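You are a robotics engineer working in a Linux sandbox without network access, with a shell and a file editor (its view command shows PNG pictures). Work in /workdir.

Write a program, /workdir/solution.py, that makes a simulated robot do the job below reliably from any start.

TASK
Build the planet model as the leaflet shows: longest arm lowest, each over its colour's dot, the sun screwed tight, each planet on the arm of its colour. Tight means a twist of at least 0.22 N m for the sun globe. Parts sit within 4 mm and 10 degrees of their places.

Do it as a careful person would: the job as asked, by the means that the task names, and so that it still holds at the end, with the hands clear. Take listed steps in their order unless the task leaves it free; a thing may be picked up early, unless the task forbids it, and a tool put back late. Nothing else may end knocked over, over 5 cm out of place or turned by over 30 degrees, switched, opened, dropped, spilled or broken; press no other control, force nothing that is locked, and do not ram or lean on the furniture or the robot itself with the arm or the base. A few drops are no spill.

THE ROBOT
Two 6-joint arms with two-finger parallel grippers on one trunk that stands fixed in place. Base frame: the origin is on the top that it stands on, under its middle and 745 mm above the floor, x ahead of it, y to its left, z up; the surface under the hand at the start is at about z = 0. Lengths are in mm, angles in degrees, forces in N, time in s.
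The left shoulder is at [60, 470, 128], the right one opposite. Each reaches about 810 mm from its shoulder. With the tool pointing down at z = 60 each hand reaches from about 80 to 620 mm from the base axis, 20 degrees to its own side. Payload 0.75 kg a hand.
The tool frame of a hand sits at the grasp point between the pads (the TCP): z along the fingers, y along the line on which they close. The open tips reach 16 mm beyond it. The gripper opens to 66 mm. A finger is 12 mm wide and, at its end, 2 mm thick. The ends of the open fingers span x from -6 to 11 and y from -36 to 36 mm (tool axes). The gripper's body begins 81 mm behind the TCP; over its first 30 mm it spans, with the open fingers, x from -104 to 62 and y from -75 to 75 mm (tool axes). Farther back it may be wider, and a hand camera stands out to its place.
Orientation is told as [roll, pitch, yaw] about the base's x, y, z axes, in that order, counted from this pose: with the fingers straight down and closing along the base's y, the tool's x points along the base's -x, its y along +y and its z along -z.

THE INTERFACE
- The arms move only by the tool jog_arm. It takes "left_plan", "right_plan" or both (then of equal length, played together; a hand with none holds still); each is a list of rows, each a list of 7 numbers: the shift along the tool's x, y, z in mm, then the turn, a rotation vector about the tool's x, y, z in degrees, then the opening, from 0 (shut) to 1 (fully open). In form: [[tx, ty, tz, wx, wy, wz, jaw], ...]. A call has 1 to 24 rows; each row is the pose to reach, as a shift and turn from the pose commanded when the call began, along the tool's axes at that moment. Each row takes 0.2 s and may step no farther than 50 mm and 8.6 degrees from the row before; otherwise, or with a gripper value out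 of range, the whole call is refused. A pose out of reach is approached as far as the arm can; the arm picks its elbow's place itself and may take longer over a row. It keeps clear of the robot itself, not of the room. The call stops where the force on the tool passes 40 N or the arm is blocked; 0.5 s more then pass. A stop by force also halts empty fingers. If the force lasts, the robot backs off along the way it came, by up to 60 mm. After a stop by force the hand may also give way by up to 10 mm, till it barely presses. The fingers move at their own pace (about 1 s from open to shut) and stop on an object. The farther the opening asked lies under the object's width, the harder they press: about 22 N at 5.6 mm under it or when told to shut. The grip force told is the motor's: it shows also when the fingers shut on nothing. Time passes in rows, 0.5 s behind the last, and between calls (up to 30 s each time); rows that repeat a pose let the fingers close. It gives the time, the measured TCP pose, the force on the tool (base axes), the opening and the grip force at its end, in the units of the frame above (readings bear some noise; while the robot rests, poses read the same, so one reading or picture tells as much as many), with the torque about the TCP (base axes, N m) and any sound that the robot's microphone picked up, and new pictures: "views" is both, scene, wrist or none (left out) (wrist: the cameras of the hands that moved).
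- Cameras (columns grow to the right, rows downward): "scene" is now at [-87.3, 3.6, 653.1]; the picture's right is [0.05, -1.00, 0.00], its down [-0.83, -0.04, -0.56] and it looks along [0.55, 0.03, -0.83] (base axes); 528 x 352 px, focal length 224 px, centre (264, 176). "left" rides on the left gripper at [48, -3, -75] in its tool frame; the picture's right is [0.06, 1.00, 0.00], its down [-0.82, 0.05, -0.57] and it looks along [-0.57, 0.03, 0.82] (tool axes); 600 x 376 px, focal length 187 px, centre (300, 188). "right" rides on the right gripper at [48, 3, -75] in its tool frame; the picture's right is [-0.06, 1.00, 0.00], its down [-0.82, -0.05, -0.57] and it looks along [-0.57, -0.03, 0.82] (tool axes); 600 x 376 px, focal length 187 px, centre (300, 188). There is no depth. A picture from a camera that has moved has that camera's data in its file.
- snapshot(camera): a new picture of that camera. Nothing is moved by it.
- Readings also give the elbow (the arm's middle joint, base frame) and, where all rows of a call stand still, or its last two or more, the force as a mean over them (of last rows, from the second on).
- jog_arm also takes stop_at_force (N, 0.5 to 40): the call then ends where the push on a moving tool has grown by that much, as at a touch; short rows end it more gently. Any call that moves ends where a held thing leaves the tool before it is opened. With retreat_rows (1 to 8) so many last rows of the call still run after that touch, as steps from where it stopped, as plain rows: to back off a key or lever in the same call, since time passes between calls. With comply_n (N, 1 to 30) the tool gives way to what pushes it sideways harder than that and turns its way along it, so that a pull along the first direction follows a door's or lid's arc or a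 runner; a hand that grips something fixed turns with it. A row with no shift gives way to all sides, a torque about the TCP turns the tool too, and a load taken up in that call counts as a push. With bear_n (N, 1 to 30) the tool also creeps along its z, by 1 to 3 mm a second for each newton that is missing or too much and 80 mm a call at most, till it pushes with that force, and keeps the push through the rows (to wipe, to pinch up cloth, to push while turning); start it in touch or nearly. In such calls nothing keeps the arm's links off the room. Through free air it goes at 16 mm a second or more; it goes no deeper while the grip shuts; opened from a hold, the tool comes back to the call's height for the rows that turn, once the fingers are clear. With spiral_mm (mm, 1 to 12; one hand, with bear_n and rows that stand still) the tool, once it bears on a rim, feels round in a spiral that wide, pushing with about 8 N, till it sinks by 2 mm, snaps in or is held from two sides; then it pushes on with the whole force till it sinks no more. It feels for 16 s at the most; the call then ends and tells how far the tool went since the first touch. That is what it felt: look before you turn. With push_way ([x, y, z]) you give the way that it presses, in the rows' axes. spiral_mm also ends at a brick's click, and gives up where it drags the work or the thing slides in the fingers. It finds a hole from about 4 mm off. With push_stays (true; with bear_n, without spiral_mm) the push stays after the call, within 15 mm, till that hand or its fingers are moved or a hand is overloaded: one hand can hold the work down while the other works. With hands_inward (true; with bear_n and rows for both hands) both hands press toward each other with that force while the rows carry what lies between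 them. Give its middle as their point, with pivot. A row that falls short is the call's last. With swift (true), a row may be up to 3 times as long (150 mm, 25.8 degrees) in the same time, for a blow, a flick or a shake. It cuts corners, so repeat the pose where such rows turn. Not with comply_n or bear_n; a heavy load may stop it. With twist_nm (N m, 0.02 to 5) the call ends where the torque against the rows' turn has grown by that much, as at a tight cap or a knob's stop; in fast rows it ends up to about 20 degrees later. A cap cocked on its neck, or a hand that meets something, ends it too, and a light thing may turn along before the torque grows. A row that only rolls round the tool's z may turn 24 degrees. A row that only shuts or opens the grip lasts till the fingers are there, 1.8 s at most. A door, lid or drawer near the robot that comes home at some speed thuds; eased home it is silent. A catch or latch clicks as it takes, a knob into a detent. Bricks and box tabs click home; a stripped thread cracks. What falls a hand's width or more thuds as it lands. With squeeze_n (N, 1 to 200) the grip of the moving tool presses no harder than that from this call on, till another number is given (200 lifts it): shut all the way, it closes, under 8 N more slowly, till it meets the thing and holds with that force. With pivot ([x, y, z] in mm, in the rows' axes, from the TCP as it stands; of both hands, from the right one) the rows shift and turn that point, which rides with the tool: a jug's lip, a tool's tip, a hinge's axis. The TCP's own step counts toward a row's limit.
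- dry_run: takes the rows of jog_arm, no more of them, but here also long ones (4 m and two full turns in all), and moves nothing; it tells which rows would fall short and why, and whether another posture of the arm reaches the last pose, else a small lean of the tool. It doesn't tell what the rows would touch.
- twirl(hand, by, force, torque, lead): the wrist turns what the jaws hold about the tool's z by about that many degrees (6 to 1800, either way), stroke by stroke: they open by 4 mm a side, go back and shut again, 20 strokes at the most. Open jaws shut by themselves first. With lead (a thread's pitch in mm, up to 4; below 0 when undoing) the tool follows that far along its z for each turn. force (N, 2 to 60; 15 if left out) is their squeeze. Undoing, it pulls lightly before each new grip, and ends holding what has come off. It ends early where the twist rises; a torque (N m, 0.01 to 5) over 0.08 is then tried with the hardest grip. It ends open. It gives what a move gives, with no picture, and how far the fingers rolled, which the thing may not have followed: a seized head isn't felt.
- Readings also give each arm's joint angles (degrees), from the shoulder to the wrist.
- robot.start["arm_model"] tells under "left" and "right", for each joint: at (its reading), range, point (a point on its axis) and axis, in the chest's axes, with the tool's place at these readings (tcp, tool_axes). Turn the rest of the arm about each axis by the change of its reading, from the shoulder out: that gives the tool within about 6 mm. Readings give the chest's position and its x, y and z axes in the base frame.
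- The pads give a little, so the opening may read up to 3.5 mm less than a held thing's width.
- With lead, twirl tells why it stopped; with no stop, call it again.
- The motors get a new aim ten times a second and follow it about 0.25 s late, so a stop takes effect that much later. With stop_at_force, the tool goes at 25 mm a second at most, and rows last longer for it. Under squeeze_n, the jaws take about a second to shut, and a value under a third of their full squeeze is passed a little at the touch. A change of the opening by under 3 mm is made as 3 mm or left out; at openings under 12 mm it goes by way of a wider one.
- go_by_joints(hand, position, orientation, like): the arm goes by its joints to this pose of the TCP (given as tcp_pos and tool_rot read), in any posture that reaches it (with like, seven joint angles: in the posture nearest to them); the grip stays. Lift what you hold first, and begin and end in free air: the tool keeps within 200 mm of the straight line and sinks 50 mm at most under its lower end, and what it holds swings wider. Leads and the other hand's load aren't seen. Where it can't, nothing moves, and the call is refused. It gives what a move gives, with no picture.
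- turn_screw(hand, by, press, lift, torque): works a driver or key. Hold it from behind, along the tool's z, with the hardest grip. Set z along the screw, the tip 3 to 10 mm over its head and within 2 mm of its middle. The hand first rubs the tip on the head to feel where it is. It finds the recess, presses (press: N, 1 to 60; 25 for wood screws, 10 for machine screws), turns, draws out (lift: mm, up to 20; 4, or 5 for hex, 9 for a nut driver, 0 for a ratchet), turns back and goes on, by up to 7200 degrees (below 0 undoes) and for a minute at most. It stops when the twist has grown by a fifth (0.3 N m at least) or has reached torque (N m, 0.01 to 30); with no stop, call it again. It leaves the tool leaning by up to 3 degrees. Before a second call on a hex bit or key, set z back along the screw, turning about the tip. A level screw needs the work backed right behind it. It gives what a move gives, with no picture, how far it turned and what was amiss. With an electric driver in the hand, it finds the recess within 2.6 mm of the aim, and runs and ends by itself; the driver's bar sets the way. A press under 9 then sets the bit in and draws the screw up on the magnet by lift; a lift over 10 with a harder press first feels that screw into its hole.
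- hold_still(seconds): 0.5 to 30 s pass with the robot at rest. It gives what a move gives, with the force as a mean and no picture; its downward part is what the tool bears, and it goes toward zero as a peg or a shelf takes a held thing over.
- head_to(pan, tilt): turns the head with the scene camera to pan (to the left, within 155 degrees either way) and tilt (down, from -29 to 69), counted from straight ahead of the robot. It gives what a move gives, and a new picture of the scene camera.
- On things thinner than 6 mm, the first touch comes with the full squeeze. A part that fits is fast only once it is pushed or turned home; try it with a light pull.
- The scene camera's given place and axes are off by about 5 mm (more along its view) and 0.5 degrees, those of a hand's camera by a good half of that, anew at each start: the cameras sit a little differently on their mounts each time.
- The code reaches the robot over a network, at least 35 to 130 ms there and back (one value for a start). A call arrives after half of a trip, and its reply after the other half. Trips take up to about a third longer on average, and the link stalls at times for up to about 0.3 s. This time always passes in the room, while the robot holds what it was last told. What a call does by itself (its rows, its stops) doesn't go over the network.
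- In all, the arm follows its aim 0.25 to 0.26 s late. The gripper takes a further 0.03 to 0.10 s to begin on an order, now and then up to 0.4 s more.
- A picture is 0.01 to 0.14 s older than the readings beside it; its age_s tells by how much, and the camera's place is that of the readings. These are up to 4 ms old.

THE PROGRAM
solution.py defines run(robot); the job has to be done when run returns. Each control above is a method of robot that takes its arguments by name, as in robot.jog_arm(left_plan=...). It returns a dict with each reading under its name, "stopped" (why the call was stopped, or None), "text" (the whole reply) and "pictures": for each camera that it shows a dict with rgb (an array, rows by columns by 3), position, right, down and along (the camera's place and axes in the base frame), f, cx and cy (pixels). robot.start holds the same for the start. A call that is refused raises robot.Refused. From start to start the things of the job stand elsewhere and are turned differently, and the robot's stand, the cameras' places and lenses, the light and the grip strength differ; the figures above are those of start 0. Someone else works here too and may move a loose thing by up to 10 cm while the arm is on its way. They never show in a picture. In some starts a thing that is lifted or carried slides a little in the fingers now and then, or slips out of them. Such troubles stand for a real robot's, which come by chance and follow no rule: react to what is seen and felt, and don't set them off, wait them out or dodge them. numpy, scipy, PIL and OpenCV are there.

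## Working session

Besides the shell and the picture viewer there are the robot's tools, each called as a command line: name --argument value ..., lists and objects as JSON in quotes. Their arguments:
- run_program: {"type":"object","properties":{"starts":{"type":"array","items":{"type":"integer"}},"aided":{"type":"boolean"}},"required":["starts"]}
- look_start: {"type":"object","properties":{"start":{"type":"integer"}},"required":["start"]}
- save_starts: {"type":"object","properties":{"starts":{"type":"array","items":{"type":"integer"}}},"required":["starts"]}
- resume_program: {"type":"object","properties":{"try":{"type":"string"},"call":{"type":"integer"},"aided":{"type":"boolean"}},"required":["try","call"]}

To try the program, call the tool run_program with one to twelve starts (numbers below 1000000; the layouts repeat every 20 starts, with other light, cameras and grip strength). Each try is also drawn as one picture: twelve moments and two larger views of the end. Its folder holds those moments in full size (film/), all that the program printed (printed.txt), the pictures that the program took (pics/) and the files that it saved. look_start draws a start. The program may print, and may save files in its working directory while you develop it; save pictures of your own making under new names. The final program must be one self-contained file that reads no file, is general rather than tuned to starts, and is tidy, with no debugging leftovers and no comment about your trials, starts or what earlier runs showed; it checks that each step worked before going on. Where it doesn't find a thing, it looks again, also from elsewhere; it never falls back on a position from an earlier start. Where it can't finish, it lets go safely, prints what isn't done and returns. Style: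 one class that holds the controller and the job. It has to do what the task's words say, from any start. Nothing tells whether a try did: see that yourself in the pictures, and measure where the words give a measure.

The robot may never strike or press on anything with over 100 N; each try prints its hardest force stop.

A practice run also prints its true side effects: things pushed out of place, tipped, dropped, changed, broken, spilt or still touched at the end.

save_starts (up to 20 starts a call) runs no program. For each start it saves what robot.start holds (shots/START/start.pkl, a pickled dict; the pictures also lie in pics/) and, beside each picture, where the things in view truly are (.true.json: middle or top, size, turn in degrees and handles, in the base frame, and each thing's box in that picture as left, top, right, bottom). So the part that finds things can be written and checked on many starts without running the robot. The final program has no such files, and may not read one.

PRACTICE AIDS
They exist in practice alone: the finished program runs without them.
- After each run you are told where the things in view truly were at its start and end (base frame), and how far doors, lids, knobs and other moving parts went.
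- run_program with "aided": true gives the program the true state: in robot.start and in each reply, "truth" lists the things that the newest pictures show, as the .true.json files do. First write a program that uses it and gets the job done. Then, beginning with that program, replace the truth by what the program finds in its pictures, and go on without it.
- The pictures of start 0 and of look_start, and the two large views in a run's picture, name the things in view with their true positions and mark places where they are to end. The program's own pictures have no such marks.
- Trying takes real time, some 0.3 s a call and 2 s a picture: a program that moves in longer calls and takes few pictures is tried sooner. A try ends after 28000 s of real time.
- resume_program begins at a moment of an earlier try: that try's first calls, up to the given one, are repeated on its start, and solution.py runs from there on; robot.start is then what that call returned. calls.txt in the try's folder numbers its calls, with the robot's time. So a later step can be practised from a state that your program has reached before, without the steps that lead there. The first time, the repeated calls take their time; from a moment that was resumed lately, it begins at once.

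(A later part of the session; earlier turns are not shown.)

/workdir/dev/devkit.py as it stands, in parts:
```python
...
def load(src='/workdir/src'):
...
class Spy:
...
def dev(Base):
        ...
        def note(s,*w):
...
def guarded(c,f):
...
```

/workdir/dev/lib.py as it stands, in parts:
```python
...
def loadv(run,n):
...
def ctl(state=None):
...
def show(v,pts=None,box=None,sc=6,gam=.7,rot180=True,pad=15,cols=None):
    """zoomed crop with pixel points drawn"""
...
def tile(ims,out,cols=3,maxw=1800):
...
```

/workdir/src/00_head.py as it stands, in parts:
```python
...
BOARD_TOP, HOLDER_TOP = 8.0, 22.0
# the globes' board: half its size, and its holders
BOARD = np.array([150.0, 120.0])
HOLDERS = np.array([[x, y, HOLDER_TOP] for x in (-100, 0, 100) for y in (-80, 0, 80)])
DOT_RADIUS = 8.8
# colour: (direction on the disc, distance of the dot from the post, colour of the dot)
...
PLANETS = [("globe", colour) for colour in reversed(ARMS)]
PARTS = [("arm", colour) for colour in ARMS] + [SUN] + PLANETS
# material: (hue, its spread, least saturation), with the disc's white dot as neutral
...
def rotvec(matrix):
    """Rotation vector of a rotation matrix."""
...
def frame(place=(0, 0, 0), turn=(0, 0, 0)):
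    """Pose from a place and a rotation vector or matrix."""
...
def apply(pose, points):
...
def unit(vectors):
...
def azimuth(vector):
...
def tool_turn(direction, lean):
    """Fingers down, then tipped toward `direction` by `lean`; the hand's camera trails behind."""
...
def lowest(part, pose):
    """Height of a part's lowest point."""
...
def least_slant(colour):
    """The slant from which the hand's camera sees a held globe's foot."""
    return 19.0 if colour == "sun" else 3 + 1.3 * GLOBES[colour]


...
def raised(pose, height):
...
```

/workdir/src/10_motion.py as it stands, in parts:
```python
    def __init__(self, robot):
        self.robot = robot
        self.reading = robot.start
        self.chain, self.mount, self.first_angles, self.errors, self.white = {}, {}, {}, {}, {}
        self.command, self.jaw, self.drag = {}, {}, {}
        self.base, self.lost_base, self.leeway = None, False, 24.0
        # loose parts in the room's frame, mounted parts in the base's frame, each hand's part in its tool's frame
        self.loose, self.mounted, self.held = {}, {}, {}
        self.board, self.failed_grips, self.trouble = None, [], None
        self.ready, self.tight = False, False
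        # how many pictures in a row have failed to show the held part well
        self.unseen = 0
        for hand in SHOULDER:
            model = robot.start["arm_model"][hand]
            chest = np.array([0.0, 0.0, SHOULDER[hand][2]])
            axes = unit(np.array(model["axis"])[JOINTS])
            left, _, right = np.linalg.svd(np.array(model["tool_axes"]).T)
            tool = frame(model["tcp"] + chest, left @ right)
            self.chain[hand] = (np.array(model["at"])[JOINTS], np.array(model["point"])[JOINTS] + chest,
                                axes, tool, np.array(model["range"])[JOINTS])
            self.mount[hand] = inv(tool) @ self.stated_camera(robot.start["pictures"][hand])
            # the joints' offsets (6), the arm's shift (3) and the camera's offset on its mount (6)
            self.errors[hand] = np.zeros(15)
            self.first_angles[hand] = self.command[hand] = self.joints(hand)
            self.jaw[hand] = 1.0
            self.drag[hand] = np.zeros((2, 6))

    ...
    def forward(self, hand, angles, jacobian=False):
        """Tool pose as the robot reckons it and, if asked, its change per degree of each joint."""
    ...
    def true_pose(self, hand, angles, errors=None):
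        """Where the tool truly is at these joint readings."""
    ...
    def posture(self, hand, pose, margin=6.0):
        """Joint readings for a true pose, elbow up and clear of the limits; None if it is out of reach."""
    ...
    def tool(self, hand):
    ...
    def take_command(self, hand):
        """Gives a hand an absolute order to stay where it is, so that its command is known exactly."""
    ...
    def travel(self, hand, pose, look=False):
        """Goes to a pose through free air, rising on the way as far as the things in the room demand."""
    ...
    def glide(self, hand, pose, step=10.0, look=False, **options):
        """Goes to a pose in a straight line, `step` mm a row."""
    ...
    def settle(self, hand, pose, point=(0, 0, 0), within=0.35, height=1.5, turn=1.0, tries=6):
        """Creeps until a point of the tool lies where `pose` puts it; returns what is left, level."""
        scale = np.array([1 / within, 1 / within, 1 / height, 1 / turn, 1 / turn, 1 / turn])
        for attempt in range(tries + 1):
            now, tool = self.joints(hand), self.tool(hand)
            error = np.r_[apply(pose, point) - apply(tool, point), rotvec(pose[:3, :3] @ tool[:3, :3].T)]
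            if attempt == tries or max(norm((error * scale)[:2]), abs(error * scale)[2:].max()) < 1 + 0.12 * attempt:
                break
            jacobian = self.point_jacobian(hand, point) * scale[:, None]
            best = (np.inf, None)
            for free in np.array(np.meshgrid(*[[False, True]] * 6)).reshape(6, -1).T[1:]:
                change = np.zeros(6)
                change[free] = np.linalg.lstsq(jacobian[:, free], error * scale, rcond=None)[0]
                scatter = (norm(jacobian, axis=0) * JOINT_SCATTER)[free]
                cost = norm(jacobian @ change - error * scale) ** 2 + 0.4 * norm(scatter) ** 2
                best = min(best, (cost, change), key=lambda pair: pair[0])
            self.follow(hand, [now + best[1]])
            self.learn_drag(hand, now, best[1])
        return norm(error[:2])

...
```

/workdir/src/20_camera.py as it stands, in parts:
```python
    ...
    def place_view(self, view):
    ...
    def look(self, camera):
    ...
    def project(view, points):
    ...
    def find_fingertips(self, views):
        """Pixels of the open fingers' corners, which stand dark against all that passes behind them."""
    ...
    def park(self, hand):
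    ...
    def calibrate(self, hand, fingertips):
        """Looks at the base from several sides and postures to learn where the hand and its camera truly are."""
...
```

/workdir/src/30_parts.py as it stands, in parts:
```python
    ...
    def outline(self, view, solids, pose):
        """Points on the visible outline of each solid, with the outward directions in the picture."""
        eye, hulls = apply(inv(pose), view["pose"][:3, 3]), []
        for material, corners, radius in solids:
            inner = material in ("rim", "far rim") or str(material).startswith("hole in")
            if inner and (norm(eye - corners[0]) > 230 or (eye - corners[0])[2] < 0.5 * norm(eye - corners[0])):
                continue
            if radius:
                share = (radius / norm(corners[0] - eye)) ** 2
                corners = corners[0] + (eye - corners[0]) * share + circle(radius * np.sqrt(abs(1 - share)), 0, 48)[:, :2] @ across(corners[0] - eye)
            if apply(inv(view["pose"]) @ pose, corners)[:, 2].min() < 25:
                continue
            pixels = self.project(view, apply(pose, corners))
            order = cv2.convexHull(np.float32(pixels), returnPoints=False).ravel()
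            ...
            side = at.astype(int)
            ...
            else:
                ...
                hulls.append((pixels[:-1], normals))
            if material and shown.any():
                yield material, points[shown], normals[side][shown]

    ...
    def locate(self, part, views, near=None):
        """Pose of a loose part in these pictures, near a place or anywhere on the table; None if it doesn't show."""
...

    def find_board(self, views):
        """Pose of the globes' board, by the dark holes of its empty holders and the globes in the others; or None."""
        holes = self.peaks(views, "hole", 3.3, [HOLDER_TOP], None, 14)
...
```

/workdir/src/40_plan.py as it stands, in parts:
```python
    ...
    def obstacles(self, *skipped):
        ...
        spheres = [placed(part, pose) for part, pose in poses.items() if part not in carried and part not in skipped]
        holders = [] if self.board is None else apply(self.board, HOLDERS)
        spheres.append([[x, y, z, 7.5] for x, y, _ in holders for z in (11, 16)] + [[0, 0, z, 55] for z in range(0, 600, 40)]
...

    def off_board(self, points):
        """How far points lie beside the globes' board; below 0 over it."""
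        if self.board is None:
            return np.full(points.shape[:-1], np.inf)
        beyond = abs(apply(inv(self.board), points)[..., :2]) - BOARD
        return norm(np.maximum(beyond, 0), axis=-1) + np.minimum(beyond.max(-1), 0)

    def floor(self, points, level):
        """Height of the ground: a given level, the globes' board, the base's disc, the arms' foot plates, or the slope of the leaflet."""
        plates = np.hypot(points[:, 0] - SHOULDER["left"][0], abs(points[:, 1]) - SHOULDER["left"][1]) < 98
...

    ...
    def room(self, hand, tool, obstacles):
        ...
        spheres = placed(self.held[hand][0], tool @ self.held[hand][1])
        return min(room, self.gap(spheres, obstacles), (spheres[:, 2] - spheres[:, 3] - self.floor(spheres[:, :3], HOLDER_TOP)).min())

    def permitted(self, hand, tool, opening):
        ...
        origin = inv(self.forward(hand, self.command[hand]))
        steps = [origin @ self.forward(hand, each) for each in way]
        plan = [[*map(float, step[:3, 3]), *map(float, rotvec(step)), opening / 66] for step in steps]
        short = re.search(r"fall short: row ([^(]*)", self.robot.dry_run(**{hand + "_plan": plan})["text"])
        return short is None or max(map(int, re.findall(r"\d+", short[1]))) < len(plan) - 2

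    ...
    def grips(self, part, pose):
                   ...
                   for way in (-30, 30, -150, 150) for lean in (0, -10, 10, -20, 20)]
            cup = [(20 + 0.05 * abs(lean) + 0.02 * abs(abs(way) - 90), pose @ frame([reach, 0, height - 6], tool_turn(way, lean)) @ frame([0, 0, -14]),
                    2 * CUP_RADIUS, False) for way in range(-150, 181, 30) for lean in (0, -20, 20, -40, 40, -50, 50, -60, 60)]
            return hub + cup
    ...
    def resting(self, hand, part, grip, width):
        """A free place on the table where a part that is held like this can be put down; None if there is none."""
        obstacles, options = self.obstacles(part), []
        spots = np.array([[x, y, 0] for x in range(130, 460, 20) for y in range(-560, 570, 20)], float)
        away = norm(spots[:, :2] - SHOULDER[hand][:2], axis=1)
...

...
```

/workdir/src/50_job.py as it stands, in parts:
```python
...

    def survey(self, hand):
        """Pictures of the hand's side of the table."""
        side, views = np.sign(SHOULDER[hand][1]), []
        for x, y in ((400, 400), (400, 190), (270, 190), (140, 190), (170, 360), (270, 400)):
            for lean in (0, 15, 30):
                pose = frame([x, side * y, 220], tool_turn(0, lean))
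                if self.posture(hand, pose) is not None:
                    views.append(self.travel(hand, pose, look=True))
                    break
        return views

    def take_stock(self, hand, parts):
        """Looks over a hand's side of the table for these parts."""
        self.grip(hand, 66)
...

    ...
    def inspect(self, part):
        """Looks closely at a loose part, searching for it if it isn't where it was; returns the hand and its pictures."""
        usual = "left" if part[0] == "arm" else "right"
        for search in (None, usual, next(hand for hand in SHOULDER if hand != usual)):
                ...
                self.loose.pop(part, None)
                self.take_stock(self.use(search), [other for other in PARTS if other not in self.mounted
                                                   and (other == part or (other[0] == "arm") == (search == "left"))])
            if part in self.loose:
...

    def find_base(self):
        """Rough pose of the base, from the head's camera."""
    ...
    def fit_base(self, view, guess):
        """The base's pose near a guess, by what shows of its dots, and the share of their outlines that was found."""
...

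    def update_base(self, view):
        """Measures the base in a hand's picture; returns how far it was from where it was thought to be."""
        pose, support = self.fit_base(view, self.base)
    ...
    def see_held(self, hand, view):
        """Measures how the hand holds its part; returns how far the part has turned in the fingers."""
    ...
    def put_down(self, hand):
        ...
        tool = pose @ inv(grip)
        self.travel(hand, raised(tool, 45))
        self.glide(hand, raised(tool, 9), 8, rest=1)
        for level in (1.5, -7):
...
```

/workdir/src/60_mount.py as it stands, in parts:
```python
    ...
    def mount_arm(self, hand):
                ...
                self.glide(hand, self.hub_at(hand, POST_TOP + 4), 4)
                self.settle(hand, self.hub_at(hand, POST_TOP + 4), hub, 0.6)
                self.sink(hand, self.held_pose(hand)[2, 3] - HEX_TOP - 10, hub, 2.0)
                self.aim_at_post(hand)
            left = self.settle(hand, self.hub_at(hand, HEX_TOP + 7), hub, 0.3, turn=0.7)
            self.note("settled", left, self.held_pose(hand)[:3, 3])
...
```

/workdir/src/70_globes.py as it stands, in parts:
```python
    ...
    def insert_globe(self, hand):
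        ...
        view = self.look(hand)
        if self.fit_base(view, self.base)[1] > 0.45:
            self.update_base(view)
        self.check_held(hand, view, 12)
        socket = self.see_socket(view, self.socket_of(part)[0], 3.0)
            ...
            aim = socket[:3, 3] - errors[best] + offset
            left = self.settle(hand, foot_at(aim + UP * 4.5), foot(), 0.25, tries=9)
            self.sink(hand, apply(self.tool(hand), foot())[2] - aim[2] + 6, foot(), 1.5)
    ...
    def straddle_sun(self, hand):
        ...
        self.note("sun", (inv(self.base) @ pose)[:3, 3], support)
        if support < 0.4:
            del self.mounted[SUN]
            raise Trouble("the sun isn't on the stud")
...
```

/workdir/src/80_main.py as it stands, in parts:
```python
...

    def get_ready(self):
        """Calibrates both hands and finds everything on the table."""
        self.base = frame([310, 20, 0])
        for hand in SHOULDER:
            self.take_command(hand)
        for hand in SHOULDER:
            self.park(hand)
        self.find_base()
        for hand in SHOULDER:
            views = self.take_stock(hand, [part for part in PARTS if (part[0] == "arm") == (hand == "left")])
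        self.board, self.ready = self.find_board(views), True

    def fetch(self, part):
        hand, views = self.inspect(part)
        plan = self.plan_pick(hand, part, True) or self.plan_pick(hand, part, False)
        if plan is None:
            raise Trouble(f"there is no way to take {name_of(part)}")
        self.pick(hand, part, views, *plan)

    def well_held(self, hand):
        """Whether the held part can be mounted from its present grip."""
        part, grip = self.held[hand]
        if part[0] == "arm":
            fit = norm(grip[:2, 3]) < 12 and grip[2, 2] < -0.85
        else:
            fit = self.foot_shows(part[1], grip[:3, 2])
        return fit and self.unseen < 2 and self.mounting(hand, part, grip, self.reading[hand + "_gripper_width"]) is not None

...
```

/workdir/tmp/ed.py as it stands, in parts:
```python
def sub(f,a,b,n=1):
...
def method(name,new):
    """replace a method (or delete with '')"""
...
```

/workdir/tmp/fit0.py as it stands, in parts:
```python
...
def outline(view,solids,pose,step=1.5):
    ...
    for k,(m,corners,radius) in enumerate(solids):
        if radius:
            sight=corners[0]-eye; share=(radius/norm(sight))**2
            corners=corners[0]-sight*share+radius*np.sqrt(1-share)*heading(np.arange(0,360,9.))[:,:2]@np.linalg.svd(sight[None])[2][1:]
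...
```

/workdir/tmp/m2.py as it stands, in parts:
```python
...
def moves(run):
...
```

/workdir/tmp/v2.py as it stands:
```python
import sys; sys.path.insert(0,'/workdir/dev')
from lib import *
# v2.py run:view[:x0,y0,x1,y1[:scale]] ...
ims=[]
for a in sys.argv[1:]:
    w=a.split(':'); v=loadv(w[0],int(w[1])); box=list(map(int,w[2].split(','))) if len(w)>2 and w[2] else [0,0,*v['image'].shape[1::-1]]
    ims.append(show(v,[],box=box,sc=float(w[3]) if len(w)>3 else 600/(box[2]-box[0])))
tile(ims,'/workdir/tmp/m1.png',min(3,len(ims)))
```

View /workdir/tmp/m1.png

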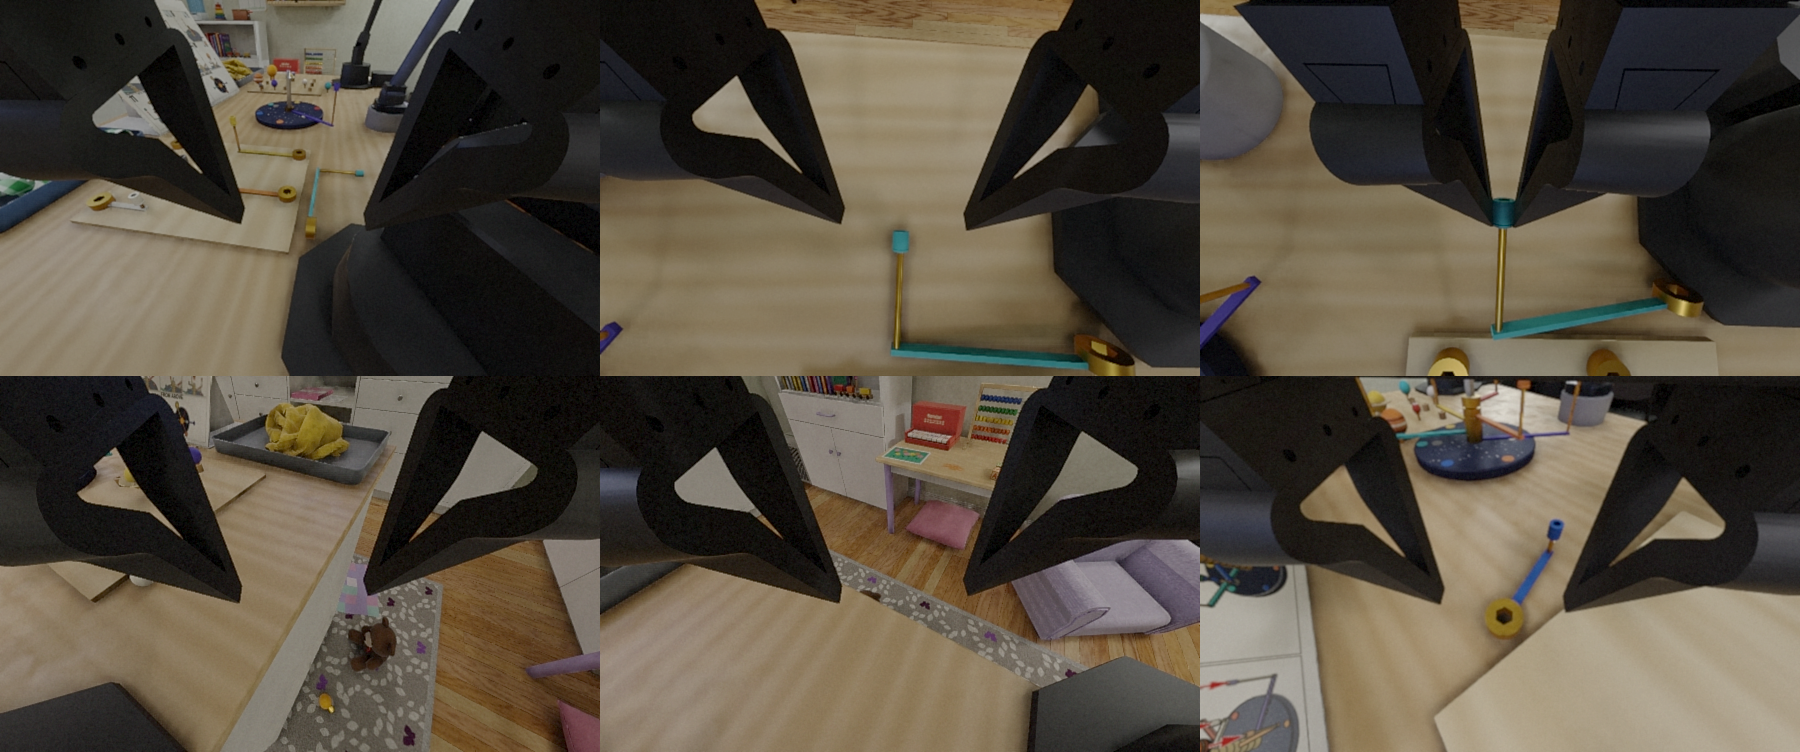

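```bash
cd /workdir && ls runs/031_start10/film; grep -E "'sun'|peg sun" runs/031_start12/log.txt | head -12 | cut -c1-150; cat > tmp/a1.py <<'E'
import sys; sys.path.insert(0,'/workdir/tmp')
from m2 import *
c=ctl('/workdir/runs/031_start10/state_123.pkl')
class R:
    def dry_run(**k): return {'text':'ok'}
c.robot=R
part,grip=c.held['left']; P=c.resting('left',part,grip,10.5); print(P, P@inv(grip), c.tool('left'))
def fol(h,path,*a,**k):
    for q in path[:16]:
        T=c.true_pose(h,q); print(T[:3,3].round(), (T@grip)[:3,3].round(), q.round())
c.follow=fol; c.travel('left',raised(P@inv(grip),45))
E
python3 tmp/a1.py; for s in 0 1 2 4 5 6 10 12 13 15 18 19; do for h in left right; do grep "sighting $h" runs/031_start$s/log.txt | tail -1 | sed -E 's/.*sighting [a-z]+ [0-9] //' | cut -c1-32 | tr '\n' '|'; done; echo; done
```

```text
00_0s.png
01_14s.png
02_35s.png
03_68s.png
04_89s.png
05_108s.png
06_140s.png
07_169s.png
08_208s.png
09_245s.png
10_289s.png
11_328s.png
[c38 v29 t120 w331] peg sun [-0.99  0.14 -0.  ] 3.11 5.79
[c38 v29 t120 w331] located ('globe', 'sun') 0.8 0.8 [ 394.74 -271.34   29.82] 90.75
[c382 v106 t784 w1740] peg sun [-0.99  0.12 -0.1 ] 5.56 5.69
[c382 v106 t784 w1740] located ('globe', 'sun') 0.86 0.69 [ 394.8  -271.09   29.79] 97.24
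[c384 v107 t788 w1749] pick ('globe', 'sun') [ 394.8  -271.09   29.79] [ 394.75 -271.26   29.75] [ 394.75 -271.21   29.78] 0.78 97.24
[c390 v107 t799 w1764] gripped ('globe', 'sun') 46.6 48.0 22.0
[c393 v108 t803 w1774] held ('globe', 'sun') [ 1.91 -0.13  6.55] [ 1.   -0.07  0.04] 70.66 0.81 46.6 0
[c397 v108 t815 w1799] put down ('globe', 'sun') [ 289.85 -500.5    21.57] 72.68
[c406 v110 t832 w1826] peg sun [ 0.16 -0.96  0.21] 6.2 -3.09
[c406 v110 t832 w1826] located ('globe', 'sun') 0.84 0.66 [ 289.58 -499.57   20.91] 71.75
[c408 v111 t836 w1835] pick ('globe', 'sun') [ 289.58 -499.57   20.91] [ 289.89 -499.88   20.53] [ 289.82 -499.84   20.36] 0.77 71.75
[c415 v111 t846 w1852] gripped ('globe', 'sun') 46.5 48.0 21.7
[[  0.64  -0.66   0.4  290.  ]
 [  0.77   0.54  -0.34 440.  ]
 [  0.01   0.52   0.85  11.23]
 [  0.     0.     0.     1.  ]] [[ -0.54   0.64   0.54 404.85]
 [  0.45   0.77  -0.45 526.3 ]
 [ -0.71   0.    -0.71  87.6 ]
 [  0.     0.     0.     1.  ]] [[  0.88  -0.     0.47  72.58]
 [ -0.03  -1.     0.06 249.36]
 [  0.47  -0.07  -0.88  72.96]
 [  0.     0.     0.     1.  ]]
[ 72. 246. 101.] [156. 385. 119.] [110. -11. 133. -28.  73. -63.]
[ 72. 246. 131.] [155. 385. 148.] [110. -14. 129. -27.  79. -66.]
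[ 73. 249. 160.] [156. 388. 178.] [110. -17. 126. -27.  84. -69.]
[ 85. 252. 154.] [156. 397. 169.] [104. -17. 126. -23.  83. -70.]
[ 97. 254. 148.] [155. 406. 161.] [ 98. -17. 126. -20.  82. -71.]
[109. 256. 143.] [153. 413. 152.] [ 92. -16. 126. -17.  81. -72.]
[120. 259. 139.] [150. 419. 144.] [ 86. -16. 126. -14.  80. -74.]
[132. 261. 135.] [146. 423. 137.] [ 80. -16. 126. -11.  79. -75.]
[144. 263. 132.] [142. 426. 130.] [ 74. -16. 126.  -8.  78. -76.]
[156. 265. 129.] [138. 427. 123.] [ 69. -15. 126.  -4.  77. -78.]
[169. 268. 127.] [135. 426. 116.] [ 63. -15. 126.  -1.  76. -79.]
[183. 271. 125.] [132. 425. 110.] [ 57. -15. 126.   2.  74. -80.]
[198. 274. 125.] [131. 421. 105.] [ 51. -14. 126.   5.  73. -81.]
[213. 279. 124.] [131. 417. 100.] [ 45. -14. 126.   8.  72. -83.]
[230. 284. 125.] [133. 412.  95.] [ 39. -14. 126.  12.  71. -84.]
[247. 292. 125.] [136. 406.  91.] [ 33. -14. 126.  15.  70. -85.]
[34] [348.51  98.56] [-0.06 -0.0|[38] [358.25  96.43] [ 0.07 -0.2|
[40] [276.64  17.36] [-0.07 -0.0|[42] [281.37   9.27] [-0.06  0.0|
[60] [315.8 -68. ] [ 0.05 -0.3  |[68] [297.41 -74.18] [ -0.17  -0|
[44] [273.18  86.87] [  0.14  -0|[22] [256.61  89.24] [-0.04  0.1|
[50] [259.06 126.3 ] [-0.07 -0.3|[58] [263.9  117.86] [-0.09  0.1|
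[48] [333.95  37.56] [-0.11 -0.1|[116] [336.79  32.36] [ -0.09   |
[35] [346.91  15.47] [-0.05 -0.1|[43] [351.29  19.07] [-0.02 -0.2|
[61] [241.02   3.94] [-0.06  0.1|[48] [248.53  10.14] [  0.11   0|
[68] [245.39  75.54] [ -0.02  -0|[87] [255.12  86.96] [ 0.17  0.4|
[42] [328.05 -42.24] [ 0.05  0.2|[49] [321.19 -42.65] [ -0.09  -0|
[51] [415.96  87.82] [-0.06 -0.5|[31] [416.94  97.41] [-0.04 -0.1|
[27] [249.47  97.89] [ 0.02 -0.2|[25] [245.92 101.08] [-0.02  0.1|
```

```bash
cd /workdir && cat >> dev/devkit.py <<'E'

def at_call(Base,robot,run,call,trouble=None):
    """controller for a moment of a try that has no state of its own"""
    fs=[f for f in glob.glob(f'/workdir/runs/{run}/state_*.pkl') if int(f.split('_')[-1][:-4])<=call]
    c=dev(Base)(robot,max(fs,key=lambda f:int(f.split('_')[-1][:-4]))); f=open(f'/workdir/runs/{run}/moves.pkl','rb')
    while 1:
        try: m=pickle.load(f)
        except EOFError: break
        if c.robot.n<m['n']<=call: c.command[m['hand']]=m['cmds'][-1]
    c.robot.n=call; c.trouble=trouble
    return c
E
cat > solution.py <<'E'
import sys; sys.path.insert(0,'/workdir/dev')
import devkit; ns,_=devkit.load(); globals().update(ns)
def run(robot):
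    c=devkit.at_call(PlanetModelBuilder,robot,'031_start19',416); h='right'
    def f():
        c.look(h); c.note(c.tool(h)[:3,3],c.tool(h)[:3,2],c.reading[h+'_force'])
        c.glide(h, raised(c.tool(h), 0.3), 2)
        c.look(h); c.note(c.tool(h)[:3,3],c.reading[h+'_force'])
        c.grip(h,58,look=True); c.note(c.tool(h)[:3,3],c.reading[h+'_force'])
        for i in range(3):
            c.robot.hold_still(seconds=0.5); c.look(h); c.note()
    devkit.guarded(c,f)
E
python3 tmp/m2.py 031_start19 413 419
```

```text
[ 39.  24.  82.   4.  70. -61.] [ 285. -526.   76.]
413 trav dc -68.80 -34.51 54.46 16.19 -6.29 122.70 | dq -68.52 -35.97 53.88 15.67 -6.27 123.07 | lead -0.27 -1.21 -0.03 0.33 -0.01 -0.06 | dx -136.70 -369.60 -18.60
414 glid dc 0 6.53 3.35 1.78 -7.89 -4.07 | dq -0.18 5.23 3.32 1.69 -7.81 -3.48 | lead -0.09 0.09 0 0.41 -0.09 -0.66 | dx -0.80 -0.60 -35.90
415 glid dc 0.35 1.23 0.59 0.48 -1.67 -0.86 | dq 0.27 1.51 0.55 0.66 -1.69 -1.43 | lead -0.01 -0.19 0.03 0.23 -0.07 -0.08 | dx 0.40 1.50 -8.30
416 glid dc -0.35 1.45 0.62 0.60 -1.89 -1.02 | dq -0.34 0.99 0.47 0.64 -1.25 -1.06 | lead -0.02 0.27 0.18 0.18 -0.71 -0.04 | dx -0.30 -0.60 -5.70
417 glid dc 0 -1.65 -1.10 -0.24 1.14 0.31 | dq -0.17 -0.06 -0.31 0.02 0.36 -0.05 | lead 0.15 -1.32 -0.61 -0.08 0.07 0.33 | dx 1.00 -0.90 1.50
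418 let_ dc 0 0 0 0 0 0 | dq 0.07 0.03 -0.07 -0.32 0.05 0.37 | lead 0.08 -1.35 -0.54 0.24 0.03 -0.04 | dx -0.30 -0.40 -0.10
419 glid dc -3.20 -4.87 -4.50 -3.03 9.50 1.86 | dq -2.91 -4.94 -4.36 -2.80 9.28 1.71 | lead -0.22 -1.28 -0.68 0.01 0.24 0.11 | dx -1.20 -14.20 38.50
```

resume_program --try "031_start19" --call 416 --aided true

```text
start 19: the program ran to its end; ended at 743 s after 10 calls; force stops 0; side effects: none; picture: runs/032_start19/film.png
truly, at the start (base frame, mm): planet model base middle [247.0, 99.0, 60.0], turned 59.0 degrees; purple planet arm middle [303.0, 409.0, 55.0], turned 1.0 degrees; neptune globe middle [440.0, -215.0, 29.0], turned 180.0 degrees; teal planet arm middle [293.0, 524.0, 50.0], turned 1.0 degrees; uranus globe middle [207.0, -228.0, 28.0], turned 144.0 degrees; yellow planet arm middle [288.0, 350.0, 44.0], turned 1.0 degrees; saturn globe middle [340.0, -215.0, 33.0], turned 180.0 degrees; orange planet arm middle [278.0, 466.0, 39.0], turned 1.0 degrees; jupiter globe middle [466.0, -91.0, 26.0], turned 7.0 degrees; red planet arm middle [445.0, 469.0, 33.0], turned -179.0 degrees; mars globe middle [241.0, -183.0, 23.0], turned 23.0 degrees; blue planet arm middle [453.0, 353.0, 28.0], turned -179.0 degrees; earth globe middle [332.0, -331.0, 25.0], turned 55.0 degrees; white planet arm middle [457.0, 527.0, 22.0], turned -179.0 degrees; venus globe middle [234.0, -352.0, 9.0], turned 33.0 degrees; grey planet arm middle [465.0, 411.0, 17.0], turned -179.0 degrees
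truly, at the end (base frame, mm): planet model base middle [257.0, 20.0, 60.0], turned 149.0 degrees; purple planet arm middle [194.0, 60.0, 65.0], turned 148.0 degrees; neptune globe middle [440.0, -215.0, 29.0], turned 180.0 degrees; teal planet arm middle [314.0, -14.0, 71.0], turned -31.0 degrees; uranus globe middle [207.0, -228.0, 28.0], turned 144.0 degrees; yellow planet arm middle [256.0, -38.0, 76.0], turned -91.0 degrees; saturn globe middle [340.0, -215.0, 33.0], turned 180.0 degrees; orange planet arm middle [258.0, 71.0, 81.0], turned 90.0 degrees; jupiter globe middle [466.0, -91.0, 26.0], turned 7.0 degrees; red planet arm middle [220.0, 0.0, 87.0], turned -151.0 degrees; blue planet arm middle [289.0, 38.0, 92.0], turned 29.0 degrees; earth globe middle [332.0, -331.0, 25.0], turned 55.0 degrees; white planet arm middle [232.0, 36.0, 98.0], turned 149.0 degrees; venus globe middle [234.0, -352.0, 9.0], turned 33.0 degrees; grey planet arm middle [277.0, 8.0, 103.0], turned -32.0 degrees; sun globe middle [292.0, -623.0, -719.0], turned 178.0 degrees
```

```bash
cd /workdir && cat runs/032_start19/log.txt; cut -c1-150 runs/032_start19/texts.txt | grep -v allow; python3 tmp/v2.py 032_start19:{102,103,104,105,106,107}:150,30,450,300
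```

```text
[c417 v102 t737 w1] [ 288.57 -522.96   27.98] [ 0.06  0.34 -0.94] [-1.9, -1.2, 14.5]
[c419 v103 t738 w3] [ 288.76 -523.96   28.67] [-0.9, -1.0, -8.8]
[c420 v104 t740 w5] [ 288.85 -524.56   28.66] [-2.8, 0.6, -0.1]
[c422 v105 t740 w7]
[c424 v106 t740 w8]
[c426 v107 t740 w10]
417 snapshot taken
419 snapshot taken
421 hold_still 
422 snapshot taken
423 hold_still 
424 snapshot taken
425 hold_still 
426 snapshot taken
```

View /workdir/tmp/m1.png

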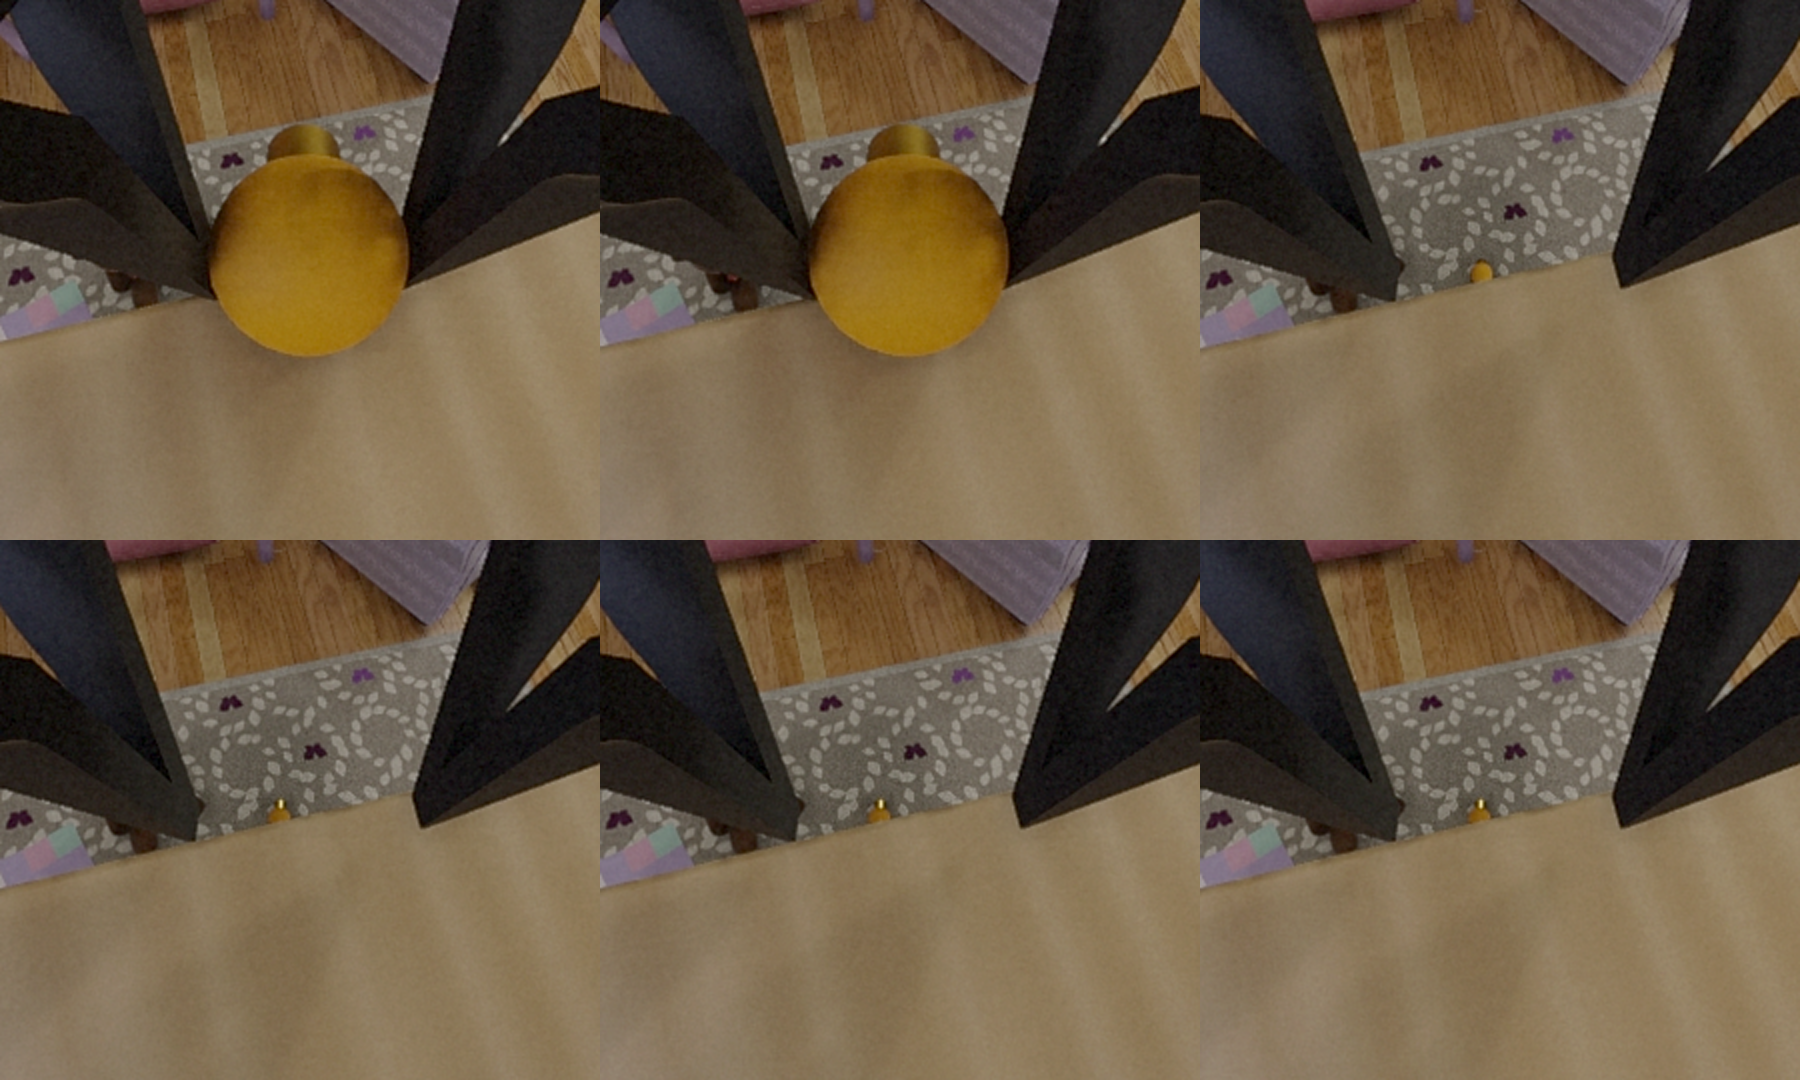

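```bash
cd /workdir && cat > tmp/e1.py <<'E'
import sys; sys.path.insert(0,'/workdir/tmp')
from ed import *
# dry-run rows with continuous rotation vectors
sub(40,'''        steps = [origin @ self.forward(hand, each) for each in way]
        plan = [[*map(float, step[:3, 3]), *map(float, rotvec(step)), opening / 66] for step in steps]
''','''        plan, turn = [], np.zeros(3)
        for step in (origin @ self.forward(hand, each) for each in way):
            ways_round = np.array([rotvec(step), rotvec(step) - 360 * unit(rotvec(step))])
            turn = ways_round[norm(ways_round - turn, axis=1).argmin()]
            plan.append([*map(float, step[:3, 3]), *map(float, turn), opening / 66])
''')
sub(10,"< 1 + 0.12 * attempt:","< 1 + 0.07 * attempt:")
sub(10,'''"""Creeps until a point of the tool lies where `pose` puts it; returns what is left, level."""''',
 '''"""Nudges the sticky joints until a point of the tool lies where `pose` puts it; returns what is left, level."""''')
sub(60,"hub, 0.3, turn=0.7)","hub, 0.3, turn=0.7, tries=24)")
sub(60,"POST_TOP + 4), hub, 0.6)","POST_TOP + 4), hub, 0.5, tries=16)")
sub(70,"0.25, tries=9)","0.25, tries=20)")
sub(30,'''        eye, hulls = apply(inv(pose), view["pose"][:3, 3]), []
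''','''        eye, hulls, last = apply(inv(pose), view["pose"][:3, 3]), [], None
''')
sub(30,'''            if radius:
                share =''','''            if material == "far rim" and last != "rim":
                continue
            if radius:
                share =''')
sub(30,'''            if material and shown.any():''','''            last = material
            if material and shown.any():''')
sub(0,'''    return 19.0 if colour == "sun" else 3 + 1.3 * GLOBES[colour]''','''    return {"sun": 19.0, "yellow": 35.0}.get(colour, 3 + 1.3 * GLOBES[colour])''')
# boards
sub(0,'''# the globes' board: half its size, and its holders
BOARD = np.array([150.0, 120.0])
HOLDERS = np.array([[x, y, HOLDER_TOP] for x in (-100, 0, 100) for y in (-80, 0, 80)])
''','''# half the size of the kit's two boards, the holders on the globes' board and the hubs' places on the arms' board
BOARD = np.array([150.0, 120.0])
HOLDERS = np.array([[x, y, HOLDER_TOP] for x in (-100, 0, 100) for y in (-80, 0, 80)])
SLOTS = {"yellow": (-129, -87), "purple": (-129, -29), "orange": (-129, 29), "teal": (-129, 87),
         "blue": (129, -87), "grey": (129, -29), "red": (129, 29), "white": (129, 87)}
''')
sub(10,"self.board, self.failed_grips, self.trouble = None, [], None","self.boards, self.failed_grips, self.trouble = {}, [], None")
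sub(40,'''holders = [] if self.board is None else apply(self.board, HOLDERS)''','''holders = apply(self.boards["globe"], HOLDERS) if "globe" in self.boards else []''')
method('off_board','''
    def off_board(self, points):
        """How far points lie beside the nearest board; below 0 over it."""
        distance = np.full(points.shape[:-1], np.inf)
        for board in self.boards.values():
            beyond = abs(apply(inv(board), points)[..., :2]) - BOARD
            distance = np.minimum(distance, norm(np.maximum(beyond, 0), axis=-1) + np.minimum(beyond.max(-1), 0))
        return distance
''')
sub(40,"a given level, the globes' board,","a given level, a board,")
sub(30,'''    def find_board(self, views):
''','''    def find_arm_board(self):
        """Pose of the arms' board, by the arms that still lie in their places on it; or None."""
        poses = [self.loose["arm", colour] @ inv(frame([x, y, BOARD_TOP], [0, 0, 180 * (x > 0)]))
                 for colour, (x, y) in SLOTS.items() if ("arm", colour) in self.loose]
        agreeing = max(([other for other in poses if norm(other[:2, 3] - pose[:2, 3]) < 10] for pose in poses), key=len, default=[])
        if len(agreeing) < 3:
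            return None
        mean = np.mean(agreeing, 0)
        return frame(mean[:3, 3] * [1, 1, 0], [0, 0, azimuth(mean[:3, 0])])

    def find_globe_board(self, views):
''')
method('survey','''
    def survey(self, hand):
        """Pictures of the hand's side of the table."""
        self.grip(hand, 66)
        side, views = np.sign(SHOULDER[hand][1]), []
        for x, y in ((400, 400), (400, 190), (270, 190), (140, 190), (170, 360), (270, 400)):
            for lean in (0, 15, 30):
                pose = frame([x, side * y, 220], tool_turn(0, lean))
                if self.posture(hand, pose) is not None:
                    views.append(self.travel(hand, pose, look=True))
                    break
        return views
''')
method('take_stock','''
    def take_stock(self, views, parts):
        """Notes where these parts lie, as far as the pictures show them."""
        for view in views:
            self.place_view(view)
        for part in parts:
            pose = self.locate(part, views)
            if pose is not None:
                self.loose[part] = pose
            for view in views:
                view["tones"].pop(part[1], None)
''')
sub(50,'''                self.take_stock(self.use(search), [other for other in PARTS if other not in self.mounted
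                                                   and (other == part or (other[0] == "arm") == (search == "left"))])''',
'''                self.take_stock(self.survey(self.use(search)), [other for other in PARTS if other not in self.mounted
                                                                and (other == part or HANDS[other[0]] == search)])''')
sub(50,'''usual = "left" if part[0] == "arm" else "right"''','''usual = HANDS[part[0]]''')
sub(0,'''PARTS = [("arm"''','''HANDS = {"arm": "left", "globe": "right"}
PARTS = [("arm"''')
method('get_ready','''
    def get_ready(self):
        """Calibrates both hands so that they agree on the base's place, and finds everything on the table."""
        self.base = frame([310, 20, 0])
        for hand in SHOULDER:
            self.take_command(hand)
        for hand in SHOULDER:
            self.park(hand)
        self.find_base()
        surveys, places = {}, {}
        for hand in SHOULDER:
            surveys[hand] = self.survey(hand)
            self.calibrate(hand, self.find_fingertips(surveys[hand]))
            places[hand] = self.base[:2, 3].copy()
            self.park(hand)
        if norm(places["left"] - places["right"]) < 30:
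            self.base[:2, 3] = (places["left"] + places["right"]) / 2
            for hand in SHOULDER:
                self.errors[hand][6:8] += self.base[:2, 3] - places[hand]
        for kind, hand in HANDS.items():
            views = surveys.pop(hand)
            self.take_stock(views, [part for part in PARTS if part[0] == kind])
            board = self.find_arm_board() if kind == "arm" else self.find_globe_board(views)
            if board is not None:
                self.boards[kind] = board
        self.ready = True
''')
sub(50,'''    def update_base(self, view):
        """Measures the base in a hand's picture; returns how far it was from where it was thought to be."""''',
'''    def update_base(self, view, needed=True):
        """Measures the base in a hand's picture; returns how far it was from where it was thought to be."""''')
sub(50,'''        if support < 0.4:
            self.lost_base''','''        if support < 0.45 and not needed:
            return 0.0
        if support < 0.4:
            self.lost_base''')
sub(70,'''        if self.fit_base(view, self.base)[1] > 0.45:
            self.update_base(view)
''','''        self.update_base(view, needed=False)
''')
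sub(40,"for y in range(-560, 570, 20)]","for y in range(-420, 430, 20)]")
sub(40,'''        return min(room, self.gap(spheres, obstacles), (spheres''','''        body = np.array([[*SHOULDER[hand][:2], z, 75] for z in range(40, 400, 50)])
        return min(room, self.gap(spheres, np.vstack([obstacles, body])), (spheres''')
sub(40,'''            cup = [(20 + 0.05 * abs(lean) + 0.02 * abs(abs(way) - 90), pose @ frame([reach, 0, height - 6], tool_turn(way, lean)) @ frame([0, 0, -14]),
                    2 * CUP_RADIUS, False) for way in range(-150, 181, 30) for lean in (0, -20, 20, -40, 40, -50, 50, -60, 60)]''',
'''            cup = [(0.05 * abs(lean) + 0.02 * abs(abs(way) - 90) + 3 * inset,
                    pose @ frame([reach, 0, height - 7], tool_turn(way, lean)) @ frame([-PAD_MIDDLE, 0, -inset]), 2 * CUP_RADIUS, False)
                   for way in range(-150, 181, 30) for lean in range(-90, 91, 15) for inset in (11.5, 14)]''')
sub(50,'''        self.travel(hand, raised(tool, 45))
        self.glide(hand, raised(tool, 9), 8, rest=1)''','''        self.see_held(hand, self.travel(hand, raised(tool, 45), look=True))
        grip = self.held[hand][1]
        tool = raised(tool, lowest(part, pose) - lowest(part, tool @ grip))
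        self.glide(hand, raised(tool, 9), 8, rest=1)''')
E
python3 tmp/e1.py; cat > tmp/a1.py <<'E'
import sys; sys.path.insert(0,'/workdir/tmp')
from m2 import *
ims=[]
for s,n in ((6,76),(10,42),(5,1),(12,3),(4,2),(19,6)):
    fs=glob.glob(f'/workdir/runs/031_start{s}/state_*.pkl'); c=ctl(min(fs,key=lambda f:int(f.split('_')[-1][:-4])))
    B=c.find_arm_board(); v=loadv(f'031_start{s}',n); c.place_view(v)
    P=np.array([[1,1],[1,-1],[-1,-1],[-1,1],[1,1]])*BOARD; P=np.vstack([np.linspace(a,b,20) for a,b in zip(P,P[1:])]); P=np.c_[P,np.full(len(P),8)]
    ims.append(show(v,[c.project(v,apply(B,P))],box=[0,0,600,376],sc=1))
tile(ims,'tmp/m1.png',3)
E
python3 tmp/a1.py
```

```text
Traceback (most recent call last):
  File "/workdir/tmp/a1.py", line 6, in <module>
    B=c.find_arm_board(); v=loadv(f'031_start{s}',n); c.place_view(v)
                                                      ~~~~~~~~~~~~^^^
  File "built", line 545, in place_view
KeyError: 'angles'
```

View /workdir/tmp/m1.png

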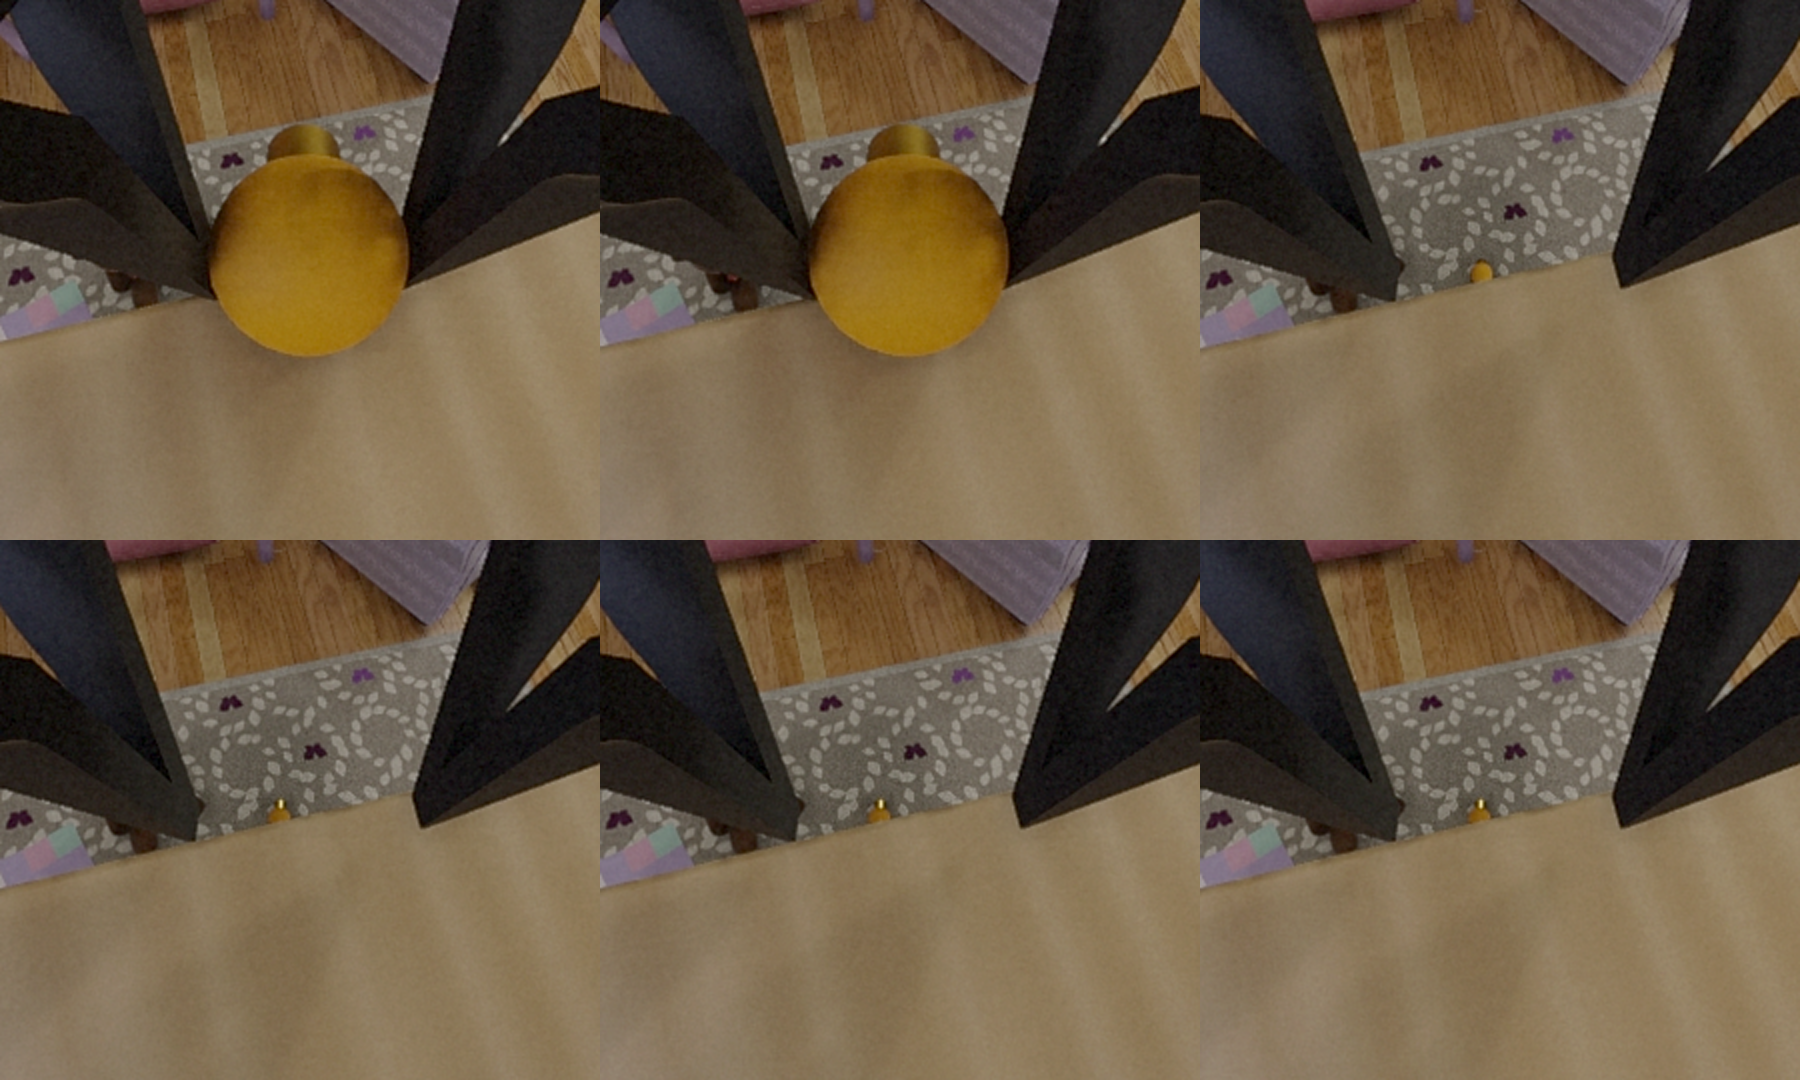

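```bash
cd /workdir && sed -i 's/(5,1),(12,3),(4,2),(19,6)/(4,7),(19,7)/; s/m1.png.,3/m1.png'"'"',2/' tmp/a1.py && python3 tmp/a1.py
```

```text
(no output)
```

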